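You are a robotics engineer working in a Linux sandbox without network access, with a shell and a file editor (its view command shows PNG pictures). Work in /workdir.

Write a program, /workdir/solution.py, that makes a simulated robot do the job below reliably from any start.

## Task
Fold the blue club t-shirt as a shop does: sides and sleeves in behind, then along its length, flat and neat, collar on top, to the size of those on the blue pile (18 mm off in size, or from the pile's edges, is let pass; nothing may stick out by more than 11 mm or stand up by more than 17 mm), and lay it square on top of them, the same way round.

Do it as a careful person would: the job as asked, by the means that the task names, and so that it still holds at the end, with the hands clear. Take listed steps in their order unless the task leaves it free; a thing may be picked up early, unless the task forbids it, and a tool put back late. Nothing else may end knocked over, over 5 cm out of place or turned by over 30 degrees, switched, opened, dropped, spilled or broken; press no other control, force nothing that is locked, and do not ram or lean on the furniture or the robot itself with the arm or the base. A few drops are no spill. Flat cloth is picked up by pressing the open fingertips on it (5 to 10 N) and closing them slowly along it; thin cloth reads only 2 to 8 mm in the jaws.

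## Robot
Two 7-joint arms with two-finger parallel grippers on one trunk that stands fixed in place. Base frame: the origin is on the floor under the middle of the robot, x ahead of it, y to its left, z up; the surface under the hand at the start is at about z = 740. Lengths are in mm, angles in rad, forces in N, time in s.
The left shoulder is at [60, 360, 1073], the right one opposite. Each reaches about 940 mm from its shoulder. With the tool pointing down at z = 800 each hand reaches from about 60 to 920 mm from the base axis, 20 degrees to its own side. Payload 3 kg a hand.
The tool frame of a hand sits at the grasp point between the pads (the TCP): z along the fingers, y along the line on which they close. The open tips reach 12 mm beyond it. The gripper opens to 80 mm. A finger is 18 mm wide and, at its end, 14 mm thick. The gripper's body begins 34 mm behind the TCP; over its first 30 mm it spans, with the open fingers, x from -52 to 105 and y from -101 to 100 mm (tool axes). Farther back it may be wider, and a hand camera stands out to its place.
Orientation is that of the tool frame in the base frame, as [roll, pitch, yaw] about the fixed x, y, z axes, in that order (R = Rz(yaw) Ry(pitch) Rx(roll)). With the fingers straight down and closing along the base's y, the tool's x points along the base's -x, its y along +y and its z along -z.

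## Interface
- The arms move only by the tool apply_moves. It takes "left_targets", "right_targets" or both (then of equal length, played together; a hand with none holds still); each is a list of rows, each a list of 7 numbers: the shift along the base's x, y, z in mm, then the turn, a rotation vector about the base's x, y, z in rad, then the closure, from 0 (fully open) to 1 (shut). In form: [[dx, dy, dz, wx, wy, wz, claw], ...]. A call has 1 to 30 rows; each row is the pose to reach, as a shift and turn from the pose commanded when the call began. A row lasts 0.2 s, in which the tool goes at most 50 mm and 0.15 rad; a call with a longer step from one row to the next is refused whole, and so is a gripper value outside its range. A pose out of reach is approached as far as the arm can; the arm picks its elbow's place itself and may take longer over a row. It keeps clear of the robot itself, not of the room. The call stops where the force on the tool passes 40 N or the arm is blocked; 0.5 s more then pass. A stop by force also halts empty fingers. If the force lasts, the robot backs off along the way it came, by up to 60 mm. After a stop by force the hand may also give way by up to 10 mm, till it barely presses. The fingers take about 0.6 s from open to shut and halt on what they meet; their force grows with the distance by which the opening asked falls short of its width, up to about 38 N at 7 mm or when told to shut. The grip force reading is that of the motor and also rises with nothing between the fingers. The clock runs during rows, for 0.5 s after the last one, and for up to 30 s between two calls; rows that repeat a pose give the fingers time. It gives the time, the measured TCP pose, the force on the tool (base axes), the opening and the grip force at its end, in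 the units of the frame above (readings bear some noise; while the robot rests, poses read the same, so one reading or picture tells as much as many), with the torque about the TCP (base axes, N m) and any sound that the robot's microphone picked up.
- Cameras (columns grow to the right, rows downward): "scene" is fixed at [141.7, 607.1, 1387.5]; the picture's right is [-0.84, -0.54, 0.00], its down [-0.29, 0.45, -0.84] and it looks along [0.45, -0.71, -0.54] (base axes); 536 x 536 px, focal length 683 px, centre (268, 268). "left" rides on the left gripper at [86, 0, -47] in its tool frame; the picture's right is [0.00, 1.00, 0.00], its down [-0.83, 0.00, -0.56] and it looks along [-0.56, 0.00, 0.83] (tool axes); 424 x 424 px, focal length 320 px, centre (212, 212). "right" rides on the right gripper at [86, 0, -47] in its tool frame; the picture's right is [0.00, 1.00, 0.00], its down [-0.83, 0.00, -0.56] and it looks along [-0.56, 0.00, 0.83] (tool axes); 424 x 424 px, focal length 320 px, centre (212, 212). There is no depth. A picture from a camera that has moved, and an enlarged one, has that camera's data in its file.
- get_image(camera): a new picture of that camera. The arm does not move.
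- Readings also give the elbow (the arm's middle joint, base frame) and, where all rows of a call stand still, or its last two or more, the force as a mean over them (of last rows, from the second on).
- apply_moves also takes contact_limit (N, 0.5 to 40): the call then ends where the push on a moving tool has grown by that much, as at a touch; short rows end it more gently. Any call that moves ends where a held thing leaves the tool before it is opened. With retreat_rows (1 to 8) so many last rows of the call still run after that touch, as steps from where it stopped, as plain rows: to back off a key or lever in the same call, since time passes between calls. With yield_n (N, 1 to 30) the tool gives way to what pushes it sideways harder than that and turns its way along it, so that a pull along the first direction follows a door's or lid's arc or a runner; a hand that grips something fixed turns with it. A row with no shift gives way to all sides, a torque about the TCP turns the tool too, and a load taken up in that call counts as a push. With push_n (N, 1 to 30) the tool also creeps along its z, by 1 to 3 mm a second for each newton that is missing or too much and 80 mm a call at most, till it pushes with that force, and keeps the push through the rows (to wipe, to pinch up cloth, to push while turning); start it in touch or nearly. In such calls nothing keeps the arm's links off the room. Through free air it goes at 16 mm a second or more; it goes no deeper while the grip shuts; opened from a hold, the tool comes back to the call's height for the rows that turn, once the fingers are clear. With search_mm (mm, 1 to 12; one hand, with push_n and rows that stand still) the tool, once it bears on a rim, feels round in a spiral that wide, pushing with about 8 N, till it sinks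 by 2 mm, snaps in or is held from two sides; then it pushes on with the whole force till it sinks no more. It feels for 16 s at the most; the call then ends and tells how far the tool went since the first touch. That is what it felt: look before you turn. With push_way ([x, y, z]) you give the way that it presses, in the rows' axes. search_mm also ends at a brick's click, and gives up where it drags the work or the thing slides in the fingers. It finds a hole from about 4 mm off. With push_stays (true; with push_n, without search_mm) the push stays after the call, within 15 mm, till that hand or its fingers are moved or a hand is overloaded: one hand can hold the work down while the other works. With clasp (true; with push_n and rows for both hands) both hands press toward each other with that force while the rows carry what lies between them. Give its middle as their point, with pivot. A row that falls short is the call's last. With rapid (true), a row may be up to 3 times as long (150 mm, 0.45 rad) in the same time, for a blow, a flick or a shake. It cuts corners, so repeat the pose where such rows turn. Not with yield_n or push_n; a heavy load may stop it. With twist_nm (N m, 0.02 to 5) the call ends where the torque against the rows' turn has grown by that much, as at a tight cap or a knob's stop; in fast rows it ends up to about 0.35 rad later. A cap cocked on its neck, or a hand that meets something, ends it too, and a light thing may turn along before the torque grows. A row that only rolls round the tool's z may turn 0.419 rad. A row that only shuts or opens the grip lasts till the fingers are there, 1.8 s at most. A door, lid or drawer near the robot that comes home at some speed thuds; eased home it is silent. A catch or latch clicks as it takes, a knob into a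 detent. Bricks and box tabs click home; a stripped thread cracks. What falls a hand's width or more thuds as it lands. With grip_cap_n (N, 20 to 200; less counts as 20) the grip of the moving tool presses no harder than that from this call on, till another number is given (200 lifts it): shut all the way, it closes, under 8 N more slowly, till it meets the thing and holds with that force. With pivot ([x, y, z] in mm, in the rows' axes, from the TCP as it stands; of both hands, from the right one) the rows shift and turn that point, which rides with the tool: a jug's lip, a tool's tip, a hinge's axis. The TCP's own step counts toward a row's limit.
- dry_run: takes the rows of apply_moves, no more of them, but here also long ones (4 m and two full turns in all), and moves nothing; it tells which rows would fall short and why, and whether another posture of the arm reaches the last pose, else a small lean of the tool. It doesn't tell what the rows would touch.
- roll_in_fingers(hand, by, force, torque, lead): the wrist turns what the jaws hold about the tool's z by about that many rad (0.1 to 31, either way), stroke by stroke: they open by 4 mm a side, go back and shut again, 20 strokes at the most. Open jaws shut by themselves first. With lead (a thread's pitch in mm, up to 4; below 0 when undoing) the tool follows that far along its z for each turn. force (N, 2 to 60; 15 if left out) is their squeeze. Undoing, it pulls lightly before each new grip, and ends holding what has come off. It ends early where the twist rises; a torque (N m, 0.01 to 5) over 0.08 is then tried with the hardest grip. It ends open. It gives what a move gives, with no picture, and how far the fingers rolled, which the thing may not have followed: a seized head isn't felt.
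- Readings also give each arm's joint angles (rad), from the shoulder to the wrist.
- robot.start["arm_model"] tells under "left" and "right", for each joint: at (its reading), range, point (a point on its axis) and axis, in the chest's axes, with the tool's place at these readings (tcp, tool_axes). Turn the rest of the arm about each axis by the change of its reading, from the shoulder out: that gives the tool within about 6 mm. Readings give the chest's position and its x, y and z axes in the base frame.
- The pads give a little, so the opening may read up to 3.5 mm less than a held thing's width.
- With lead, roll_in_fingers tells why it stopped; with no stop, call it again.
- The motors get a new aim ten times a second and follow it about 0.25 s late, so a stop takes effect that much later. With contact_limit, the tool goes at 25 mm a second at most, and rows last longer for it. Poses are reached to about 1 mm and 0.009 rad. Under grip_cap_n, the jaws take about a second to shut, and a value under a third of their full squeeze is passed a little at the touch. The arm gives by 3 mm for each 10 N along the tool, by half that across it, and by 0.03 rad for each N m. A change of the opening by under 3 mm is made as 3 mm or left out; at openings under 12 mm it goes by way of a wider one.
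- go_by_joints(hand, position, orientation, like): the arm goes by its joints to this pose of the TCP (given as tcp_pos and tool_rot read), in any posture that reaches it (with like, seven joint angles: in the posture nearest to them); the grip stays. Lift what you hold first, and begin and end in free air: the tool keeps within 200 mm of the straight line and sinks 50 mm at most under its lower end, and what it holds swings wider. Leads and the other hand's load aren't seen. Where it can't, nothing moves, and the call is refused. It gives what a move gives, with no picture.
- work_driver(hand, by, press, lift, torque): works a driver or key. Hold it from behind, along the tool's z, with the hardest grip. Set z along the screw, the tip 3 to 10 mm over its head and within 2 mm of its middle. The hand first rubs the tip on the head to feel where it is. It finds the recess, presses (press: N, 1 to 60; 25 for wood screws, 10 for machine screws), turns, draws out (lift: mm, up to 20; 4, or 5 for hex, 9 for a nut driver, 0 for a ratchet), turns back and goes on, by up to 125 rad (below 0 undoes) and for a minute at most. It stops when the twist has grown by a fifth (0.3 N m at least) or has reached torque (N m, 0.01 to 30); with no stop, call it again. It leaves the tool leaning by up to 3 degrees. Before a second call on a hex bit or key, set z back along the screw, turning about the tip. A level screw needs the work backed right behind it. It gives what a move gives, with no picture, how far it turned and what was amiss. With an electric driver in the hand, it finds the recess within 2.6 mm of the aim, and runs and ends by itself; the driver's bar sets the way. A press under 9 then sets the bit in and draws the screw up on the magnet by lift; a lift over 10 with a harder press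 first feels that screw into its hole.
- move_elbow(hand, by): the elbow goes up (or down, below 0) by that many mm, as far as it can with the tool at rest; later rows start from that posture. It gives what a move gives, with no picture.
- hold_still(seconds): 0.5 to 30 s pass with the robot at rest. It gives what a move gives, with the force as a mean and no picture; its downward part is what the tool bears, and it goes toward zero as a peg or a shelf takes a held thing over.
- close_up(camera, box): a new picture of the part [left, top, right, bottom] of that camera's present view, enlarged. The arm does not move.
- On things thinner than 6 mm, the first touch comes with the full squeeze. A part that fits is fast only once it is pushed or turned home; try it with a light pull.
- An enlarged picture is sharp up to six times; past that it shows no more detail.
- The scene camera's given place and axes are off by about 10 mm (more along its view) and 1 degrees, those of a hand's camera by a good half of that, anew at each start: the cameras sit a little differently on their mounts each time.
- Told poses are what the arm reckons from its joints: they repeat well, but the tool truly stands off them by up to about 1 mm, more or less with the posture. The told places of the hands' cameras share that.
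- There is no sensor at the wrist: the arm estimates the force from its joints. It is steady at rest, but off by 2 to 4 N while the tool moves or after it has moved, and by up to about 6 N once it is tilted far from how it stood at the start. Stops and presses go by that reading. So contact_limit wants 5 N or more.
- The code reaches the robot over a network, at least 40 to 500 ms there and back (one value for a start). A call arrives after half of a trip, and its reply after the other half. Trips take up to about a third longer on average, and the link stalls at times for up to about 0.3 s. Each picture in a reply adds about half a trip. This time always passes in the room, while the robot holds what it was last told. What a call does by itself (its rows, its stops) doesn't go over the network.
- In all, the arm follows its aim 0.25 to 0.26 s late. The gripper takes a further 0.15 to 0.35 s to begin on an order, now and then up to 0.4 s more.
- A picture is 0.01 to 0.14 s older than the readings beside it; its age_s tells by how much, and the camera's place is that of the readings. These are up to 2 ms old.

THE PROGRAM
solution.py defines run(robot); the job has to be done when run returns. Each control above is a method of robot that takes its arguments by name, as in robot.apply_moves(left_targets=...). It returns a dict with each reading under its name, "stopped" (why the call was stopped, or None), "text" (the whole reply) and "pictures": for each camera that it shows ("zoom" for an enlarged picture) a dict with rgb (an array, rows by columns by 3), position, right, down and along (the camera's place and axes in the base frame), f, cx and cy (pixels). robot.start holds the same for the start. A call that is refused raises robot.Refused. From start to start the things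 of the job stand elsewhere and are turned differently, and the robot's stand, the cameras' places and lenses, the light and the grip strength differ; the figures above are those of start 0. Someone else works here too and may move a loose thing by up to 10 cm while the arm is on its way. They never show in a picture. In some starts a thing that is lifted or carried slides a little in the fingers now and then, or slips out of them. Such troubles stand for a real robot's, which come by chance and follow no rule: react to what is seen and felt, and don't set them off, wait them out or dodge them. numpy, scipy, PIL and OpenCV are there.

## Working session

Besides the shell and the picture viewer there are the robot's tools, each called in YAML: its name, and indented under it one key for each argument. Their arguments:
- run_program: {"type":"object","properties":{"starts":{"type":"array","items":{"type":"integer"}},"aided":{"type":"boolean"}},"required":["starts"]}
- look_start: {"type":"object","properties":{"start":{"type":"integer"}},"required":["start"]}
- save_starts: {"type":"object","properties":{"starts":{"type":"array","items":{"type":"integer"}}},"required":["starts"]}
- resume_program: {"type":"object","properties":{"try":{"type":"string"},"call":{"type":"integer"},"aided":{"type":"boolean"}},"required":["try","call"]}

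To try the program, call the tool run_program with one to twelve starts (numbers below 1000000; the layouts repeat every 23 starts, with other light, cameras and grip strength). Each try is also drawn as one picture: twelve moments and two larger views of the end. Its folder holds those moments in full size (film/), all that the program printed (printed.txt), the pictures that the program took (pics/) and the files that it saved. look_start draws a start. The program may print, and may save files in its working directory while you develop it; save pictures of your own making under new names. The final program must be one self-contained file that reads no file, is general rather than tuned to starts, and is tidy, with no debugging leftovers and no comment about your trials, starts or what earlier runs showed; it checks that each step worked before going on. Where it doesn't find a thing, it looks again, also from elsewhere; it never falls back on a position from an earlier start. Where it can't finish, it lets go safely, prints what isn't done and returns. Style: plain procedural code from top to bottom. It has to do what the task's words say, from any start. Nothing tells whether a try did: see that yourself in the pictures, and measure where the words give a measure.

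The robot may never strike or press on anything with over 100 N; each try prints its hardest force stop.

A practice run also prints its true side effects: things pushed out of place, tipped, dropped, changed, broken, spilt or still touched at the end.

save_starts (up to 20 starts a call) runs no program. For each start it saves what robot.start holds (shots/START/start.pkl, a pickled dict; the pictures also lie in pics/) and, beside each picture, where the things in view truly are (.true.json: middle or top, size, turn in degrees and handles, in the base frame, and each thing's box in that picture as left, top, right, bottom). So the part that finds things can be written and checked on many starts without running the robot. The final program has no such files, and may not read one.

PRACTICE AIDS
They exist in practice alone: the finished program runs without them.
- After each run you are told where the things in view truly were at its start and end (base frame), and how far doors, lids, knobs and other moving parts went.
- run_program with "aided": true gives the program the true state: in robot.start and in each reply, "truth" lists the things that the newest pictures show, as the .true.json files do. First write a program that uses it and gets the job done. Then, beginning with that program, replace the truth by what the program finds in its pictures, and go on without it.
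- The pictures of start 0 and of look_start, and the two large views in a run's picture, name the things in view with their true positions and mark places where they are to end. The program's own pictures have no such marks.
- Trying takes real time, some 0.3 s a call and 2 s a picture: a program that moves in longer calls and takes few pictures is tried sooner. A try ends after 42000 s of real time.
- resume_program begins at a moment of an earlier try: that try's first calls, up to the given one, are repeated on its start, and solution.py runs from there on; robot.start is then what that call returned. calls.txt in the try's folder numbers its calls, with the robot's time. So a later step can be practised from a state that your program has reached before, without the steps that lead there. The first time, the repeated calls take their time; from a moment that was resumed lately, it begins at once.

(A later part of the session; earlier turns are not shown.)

run_program:
  starts: [0,1,3,4,7,9,10,12,14,18,20,22]
  aided: true

```text
start 0: the program ran to its end; ended at 249 s after 125 calls; force stops 5, the hardest at 40 N; side effects: club pile was pushed out of place; picture: runs/019_start0/film.png
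truly, at the start (base frame, mm): blue club t-shirt middle [577.0, 90.0, 742.0], its own corners (two of the hem, then the upper outer ends) [[311.0, 263.0, 742.0], [324.0, -102.0, 743.0], [713.0, -180.0, 743.0], [694.0, 368.0, 743.0]], the middle of its top edge [801.0, 97.0, 742.0], 100% lying open; folded blue t-shirt middle [580.0, -407.0, 771.0], turned -84.0 degrees; folded blue t-shirt middle [592.0, -398.0, 750.0], turned -87.0 degrees
truly, at the end (base frame, mm): blue club t-shirt middle [580.0, 261.0, 746.0], its own corners (two of the hem, then the upper outer ends) [[317.0, 249.0, 742.0], [327.0, 278.0, 747.0], [711.0, 191.0, 754.0], [696.0, 365.0, 741.0]], the middle of its top edge [801.0, 248.0, 742.0], 49% lying open; folded blue t-shirt middle [563.0, -251.0, 750.0], turned -91.0 degrees; folded blue t-shirt middle [569.0, -358.0, 769.0], turned -87.0 degrees; address label middle [530.0, -650.0, 815.0], turned -90.0 degrees; label feeder middle [556.0, -650.0, 777.0], turned -90.0 degrees
truly, parts that move: brown carton left wall turns from 90 (shut) to 0 (open) degrees: 2 at the start, 2 to 2 on the way, 2 at the end; brown carton left top flap turns from 90 (shut) to 0 (open) degrees: 0 at the start, 0 to 0 on the way, 0 at the end; brown carton left bottom flap turns from 90 (shut) to 0 (open) degrees: 0 at the start, 0 to 0 on the way, 0 at the end; brown carton front top flap turns from 90 (shut) to 0 (open) degrees: 0 at the start, 0 to 0 on the way, 0 at the end

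start 1: the program ran to its end; ended at 241 s after 121 calls; force stops 3, the hardest at 40 N; side effects: club pile was pushed out of place; picture: runs/019_start1/film.png
truly, at the start (base frame, mm): blue club t-shirt middle [507.0, -2.0, 742.0], its own corners (two of the hem, then the upper outer ends) [[257.0, 192.0, 742.0], [239.0, -172.0, 743.0], [620.0, -283.0, 743.0], [647.0, 265.0, 743.0]], the middle of its top edge [731.0, -13.0, 742.0], 100% lying open; folded blue t-shirt middle [717.0, -397.0, 771.0], turned -65.0 degrees; folded blue t-shirt middle [725.0, -388.0, 750.0], turned -68.0 degrees
truly, at the end (base frame, mm): blue club t-shirt middle [496.0, 258.0, 745.0], its own corners (two of the hem, then the upper outer ends) [[239.0, 236.0, 742.0], [241.0, 334.0, 750.0], [617.0, 211.0, 751.0], [638.0, 280.0, 741.0]], the middle of its top edge [715.0, 239.0, 742.0], 60% lying open; folded blue t-shirt middle [631.0, -206.0, 750.0], turned -73.0 degrees; folded blue t-shirt middle [635.0, -234.0, 771.0], turned -69.0 degrees
truly, parts that move: brown carton left wall turns from 90 (shut) to 0 (open) degrees: 2 at the start, 2 to 2 on the way, 2 at the end; brown carton left top flap turns from 90 (shut) to 0 (open) degrees: 0 at the start, 0 to 0 on the way, 0 at the end; brown carton left bottom flap turns from 90 (shut) to 0 (open) degrees: 0 at the start, 0 to 0 on the way, 0 at the end; brown carton front top flap turns from 90 (shut) to 0 (open) degrees: 0 at the start, 0 to 0 on the way, 0 at the end

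start 3: the program ran to its end; ended at 17 s after 10 calls; force stops 0; side effects: none; picture: runs/019_start3/film.png
truly, at the start (base frame, mm): blue club t-shirt middle [531.0, -52.0, 742.0], its own corners (two of the hem, then the upper outer ends) [[247.0, 91.0, 742.0], [301.0, -270.0, 743.0], [697.0, -305.0, 743.0], [616.0, 238.0, 743.0]], the middle of its top edge [753.0, -19.0, 742.0], 100% lying open; folded blue t-shirt middle [555.0, -565.0, 771.0], turned -75.0 degrees; folded blue t-shirt middle [565.0, -552.0, 750.0], turned -78.0 degrees
truly, at the end (base frame, mm): blue club t-shirt middle [531.0, -52.0, 742.0], its own corners (two of the hem, then the upper outer ends) [[247.0, 91.0, 742.0], [301.0, -270.0, 743.0], [697.0, -305.0, 743.0], [616.0, 238.0, 743.0]], the middle of its top edge [753.0, -19.0, 742.0], 100% lying open; folded blue t-shirt middle [565.0, -552.0, 750.0], turned -78.0 degrees; folded blue t-shirt middle [555.0, -565.0, 771.0], turned -75.0 degrees
Not done: the hands could not reach the shirt

start 4: the program ran to its end; ended at 267 s after 129 calls; force stops 5, the hardest at 40 N; side effects: club pile was pushed out of place; picture: runs/019_start4/film.png
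truly, at the start (base frame, mm): blue club t-shirt middle [557.0, 49.0, 742.0], its own corners (two of the hem, then the upper outer ends) [[329.0, 269.0, 742.0], [272.0, -91.0, 743.0], [639.0, -242.0, 743.0], [725.0, 300.0, 743.0]], the middle of its top edge [778.0, 14.0, 742.0], 100% lying open; folded blue t-shirt middle [525.0, -415.0, 771.0], turned -85.0 degrees; folded blue t-shirt middle [537.0, -408.0, 750.0], turned -88.0 degrees
truly, at the end (base frame, mm): blue club t-shirt middle [536.0, 283.0, 746.0], its own corners (two of the hem, then the upper outer ends) [[299.0, 333.0, 742.0], [286.0, 350.0, 753.0], [644.0, 214.0, 750.0], [699.0, 312.0, 741.0]], the middle of its top edge [751.0, 245.0, 742.0], 53% lying open; folded blue t-shirt middle [516.0, -351.0, 771.0], turned -92.0 degrees; folded blue t-shirt middle [519.0, -337.0, 750.0], turned -93.0 degrees
truly, parts that move: brown carton left top flap turns from 90 (shut) to 0 (open) degrees: 0 at the start, 0 to 0 on the way, 0 at the end; brown carton left wall turns from 90 (shut) to 0 (open) degrees: 2 at the start, 2 to 2 on the way, 2 at the end; brown carton front top flap turns from 90 (shut) to 0 (open) degrees: 0 at the start, 0 to 0 on the way, 0 at the end; brown carton left bottom flap turns from 90 (shut) to 0 (open) degrees: 0 at the start, 0 to 0 on the way, 0 at the end; brown carton front bottom flap turns from 90 (shut) to 0 (open) degrees: 0 at the start, 0 to 0 on the way, 0 at the end

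start 7: the program ran to its end; ended at 257 s after 112 calls; force stops 5, the hardest at 40 N; side effects: club pile was pushed out of place; picture: runs/019_start7/film.png
truly, at the start (base frame, mm): blue club t-shirt middle [547.0, 45.0, 742.0], its own corners (two of the hem, then the upper outer ends) [[332.0, 279.0, 742.0], [254.0, -78.0, 743.0], [612.0, -250.0, 743.0], [729.0, 286.0, 743.0]], the middle of its top edge [766.0, -2.0, 742.0], 100% lying open; folded blue t-shirt middle [603.0, -425.0, 771.0], turned -98.0 degrees; folded blue t-shirt middle [613.0, -429.0, 750.0], turned -100.0 degrees
truly, at the end (base frame, mm): blue club t-shirt middle [515.0, 299.0, 746.0], its own corners (two of the hem, then the upper outer ends) [[295.0, 391.0, 742.0], [264.0, 378.0, 755.0], [618.0, 210.0, 751.0], [687.0, 313.0, 741.0]], the middle of its top edge [724.0, 246.0, 742.0], 51% lying open; folded blue t-shirt middle [614.0, -322.0, 750.0], turned -101.0 degrees; folded blue t-shirt middle [607.0, -358.0, 771.0], turned -99.0 degrees
truly, parts that move: brown carton left top flap turns from 90 (shut) to 0 (open) degrees: 0 at the start, 0 to 0 on the way, 0 at the end; brown carton left wall turns from 90 (shut) to 0 (open) degrees: 2 at the start, 2 to 2 on the way, 2 at the end; brown carton front top flap turns from 90 (shut) to 0 (open) degrees: 0 at the start, 0 to 0 on the way, 0 at the end

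start 9: the program ran to its end; ended at 18 s after 11 calls; force stops 0; side effects: none; picture: runs/019_start9/film.png
truly, at the start (base frame, mm): blue club t-shirt middle [538.0, -84.0, 742.0], its own corners (two of the hem, then the upper outer ends) [[297.0, 122.0, 742.0], [262.0, -241.0, 743.0], [639.0, -369.0, 743.0], [690.0, 178.0, 743.0]], the middle of its top edge [761.0, -105.0, 742.0], 100% lying open; folded blue t-shirt middle [677.0, -556.0, 771.0], turned -73.0 degrees; folded blue t-shirt middle [687.0, -543.0, 750.0], turned -76.0 degrees
truly, at the end (base frame, mm): blue club t-shirt middle [538.0, -84.0, 742.0], its own corners (two of the hem, then the upper outer ends) [[297.0, 122.0, 742.0], [262.0, -241.0, 743.0], [639.0, -369.0, 743.0], [690.0, 178.0, 743.0]], the middle of its top edge [761.0, -105.0, 742.0], 100% lying open; folded blue t-shirt middle [677.0, -556.0, 771.0], turned -73.0 degrees; folded blue t-shirt middle [687.0, -543.0, 750.0], turned -76.0 degrees
Not done: the hands could not reach the shirt

start 10: the program ran to its end; ended at 257 s after 127 calls; force stops 6, the hardest at 40 N; side effects: none; picture: runs/019_start10/film.png
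truly, at the start (base frame, mm): blue club t-shirt middle [556.0, -2.0, 742.0], its own corners (two of the hem, then the upper outer ends) [[290.0, 170.0, 742.0], [303.0, -194.0, 743.0], [693.0, -272.0, 743.0], [673.0, 276.0, 743.0]], the middle of its top edge [780.0, 6.0, 742.0], 100% lying open; folded blue t-shirt middle [550.0, -425.0, 771.0], turned -99.0 degrees; folded blue t-shirt middle [559.0, -430.0, 750.0], turned -102.0 degrees
truly, at the end (base frame, mm): blue club t-shirt middle [561.0, 239.0, 746.0], its own corners (two of the hem, then the upper outer ends) [[302.0, 179.0, 742.0], [305.0, 288.0, 747.0], [691.0, 202.0, 751.0], [680.0, 292.0, 741.0]], the middle of its top edge [782.0, 241.0, 742.0], 59% lying open; folded blue t-shirt middle [550.0, -391.0, 771.0], turned -101.0 degrees; folded blue t-shirt middle [555.0, -377.0, 750.0], turned -105.0 degrees

start 12: the program ran to its end; ended at 265 s after 120 calls; force stops 4, the hardest at 40 N; side effects: club pile was pushed out of place; picture: runs/019_start12/film.png
truly, at the start (base frame, mm): blue club t-shirt middle [535.0, 58.0, 742.0], its own corners (two of the hem, then the upper outer ends) [[308.0, 279.0, 742.0], [249.0, -81.0, 743.0], [616.0, -234.0, 743.0], [704.0, 308.0, 743.0]], the middle of its top edge [756.0, 22.0, 742.0], 100% lying open; folded blue t-shirt middle [697.0, -452.0, 771.0], turned -66.0 degrees; folded blue t-shirt middle [704.0, -443.0, 750.0], turned -69.0 degrees
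truly, at the end (base frame, mm): blue club t-shirt middle [504.0, 287.0, 746.0], its own corners (two of the hem, then the upper outer ends) [[273.0, 363.0, 742.0], [257.0, 366.0, 749.0], [621.0, 224.0, 750.0], [669.0, 324.0, 741.0]], the middle of its top edge [715.0, 230.0, 742.0], 52% lying open; folded blue t-shirt middle [608.0, -254.0, 771.0], turned -70.0 degrees; folded blue t-shirt middle [606.0, -229.0, 750.0], turned -72.0 degrees
truly, parts that move: brown carton front top flap turns from 90 (shut) to 0 (open) degrees: 0 at the start, 0 to 0 on the way, 0 at the end

start 14: the program ran to its end; ended at 266 s after 119 calls; force stops 4, the hardest at 40 N; side effects: club pile was pushed out of place; picture: runs/019_start14/film.png
truly, at the start (base frame, mm): blue club t-shirt middle [552.0, -4.0, 742.0], its own corners (two of the hem, then the upper outer ends) [[283.0, 164.0, 742.0], [303.0, -201.0, 743.0], [694.0, -271.0, 743.0], [664.0, 277.0, 743.0]], the middle of its top edge [776.0, 8.0, 742.0], 100% lying open; folded blue t-shirt middle [679.0, -449.0, 771.0], turned -101.0 degrees; folded blue t-shirt middle [689.0, -453.0, 750.0], turned -103.0 degrees
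truly, at the end (base frame, mm): blue club t-shirt middle [560.0, 234.0, 746.0], its own corners (two of the hem, then the upper outer ends) [[300.0, 167.0, 742.0], [304.0, 279.0, 747.0], [691.0, 197.0, 751.0], [672.0, 296.0, 741.0]], the middle of its top edge [781.0, 237.0, 742.0], 59% lying open; folded blue t-shirt middle [672.0, -169.0, 750.0], turned -79.0 degrees; folded blue t-shirt middle [675.0, -200.0, 771.0], turned -80.0 degrees
truly, parts that move: brown carton left top flap turns from 90 (shut) to 0 (open) degrees: 0 at the start, 0 to 0 on the way, 0 at the end; brown carton front top flap turns from 90 (shut) to 0 (open) degrees: 0 at the start, 0 to 0 on the way, 0 at the end

start 18: the program ran to its end; ended at 16 s after 9 calls; force stops 0; side effects: none; picture: runs/019_start18/film.png
truly, at the start (base frame, mm): blue club t-shirt middle [539.0, -72.0, 742.0], its own corners (two of the hem, then the upper outer ends) [[253.0, 65.0, 742.0], [313.0, -295.0, 743.0], [709.0, -322.0, 743.0], [619.0, 219.0, 743.0]], the middle of its top edge [760.0, -35.0, 742.0], 100% lying open; folded blue t-shirt middle [564.0, -547.0, 771.0], turned -102.0 degrees; folded blue t-shirt middle [573.0, -550.0, 750.0], turned -104.0 degrees; address label middle [530.0, -800.0, 815.0], turned -90.0 degrees
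truly, at the end (base frame, mm): blue club t-shirt middle [539.0, -72.0, 742.0], its own corners (two of the hem, then the upper outer ends) [[253.0, 65.0, 742.0], [313.0, -295.0, 743.0], [709.0, -322.0, 743.0], [619.0, 219.0, 743.0]], the middle of its top edge [760.0, -35.0, 742.0], 100% lying open; folded blue t-shirt middle [564.0, -547.0, 771.0], turned -102.0 degrees; folded blue t-shirt middle [573.0, -550.0, 750.0], turned -104.0 degrees
Not done: the hands could not reach the shirt

start 20: the program ran to its end; ended at 288 s after 125 calls; force stops 4, the hardest at 40 N; side effects: club pile was pushed out of place; picture: runs/019_start20/film.png
truly, at the start (base frame, mm): blue club t-shirt middle [538.0, 29.0, 742.0], its own corners (two of the hem, then the upper outer ends) [[313.0, 253.0, 742.0], [251.0, -106.0, 743.0], [616.0, -263.0, 743.0], [710.0, 278.0, 743.0]], the middle of its top edge [759.0, -9.0, 742.0], 100% lying open; folded blue t-shirt middle [655.0, -451.0, 771.0], turned -80.0 degrees; folded blue t-shirt middle [666.0, -439.0, 750.0], turned -83.0 degrees
truly, at the end (base frame, mm): blue club t-shirt middle [508.0, 285.0, 746.0], its own corners (two of the hem, then the upper outer ends) [[276.0, 354.0, 742.0], [261.0, 367.0, 747.0], [618.0, 216.0, 751.0], [674.0, 307.0, 741.0]], the middle of its top edge [719.0, 237.0, 742.0], 53% lying open; folded blue t-shirt middle [616.0, -263.0, 750.0], turned -91.0 degrees; folded blue t-shirt middle [616.0, -292.0, 771.0], turned -86.0 degrees

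start 22: the program ran to its end; ended at 20 s after 11 calls; force stops 0; side effects: none; picture: runs/019_start22/film.png
truly, at the start (base frame, mm): blue club t-shirt middle [579.0, -81.0, 742.0], its own corners (two of the hem, then the upper outer ends) [[336.0, 124.0, 742.0], [304.0, -239.0, 743.0], [681.0, -365.0, 743.0], [730.0, 182.0, 743.0]], the middle of its top edge [802.0, -100.0, 742.0], 100% lying open; folded blue t-shirt middle [617.0, -561.0, 771.0], turned -83.0 degrees; folded blue t-shirt middle [629.0, -551.0, 750.0], turned -86.0 degrees
truly, at the end (base frame, mm): blue club t-shirt middle [579.0, -81.0, 742.0], its own corners (two of the hem, then the upper outer ends) [[336.0, 124.0, 742.0], [304.0, -239.0, 743.0], [681.0, -365.0, 743.0], [730.0, 182.0, 743.0]], the middle of its top edge [802.0, -100.0, 742.0], 100% lying open; folded blue t-shirt middle [617.0, -561.0, 771.0], turned -83.0 degrees; folded blue t-shirt middle [629.0, -551.0, 750.0], turned -86.0 degrees
Not done: the hands could not reach the shirt
```

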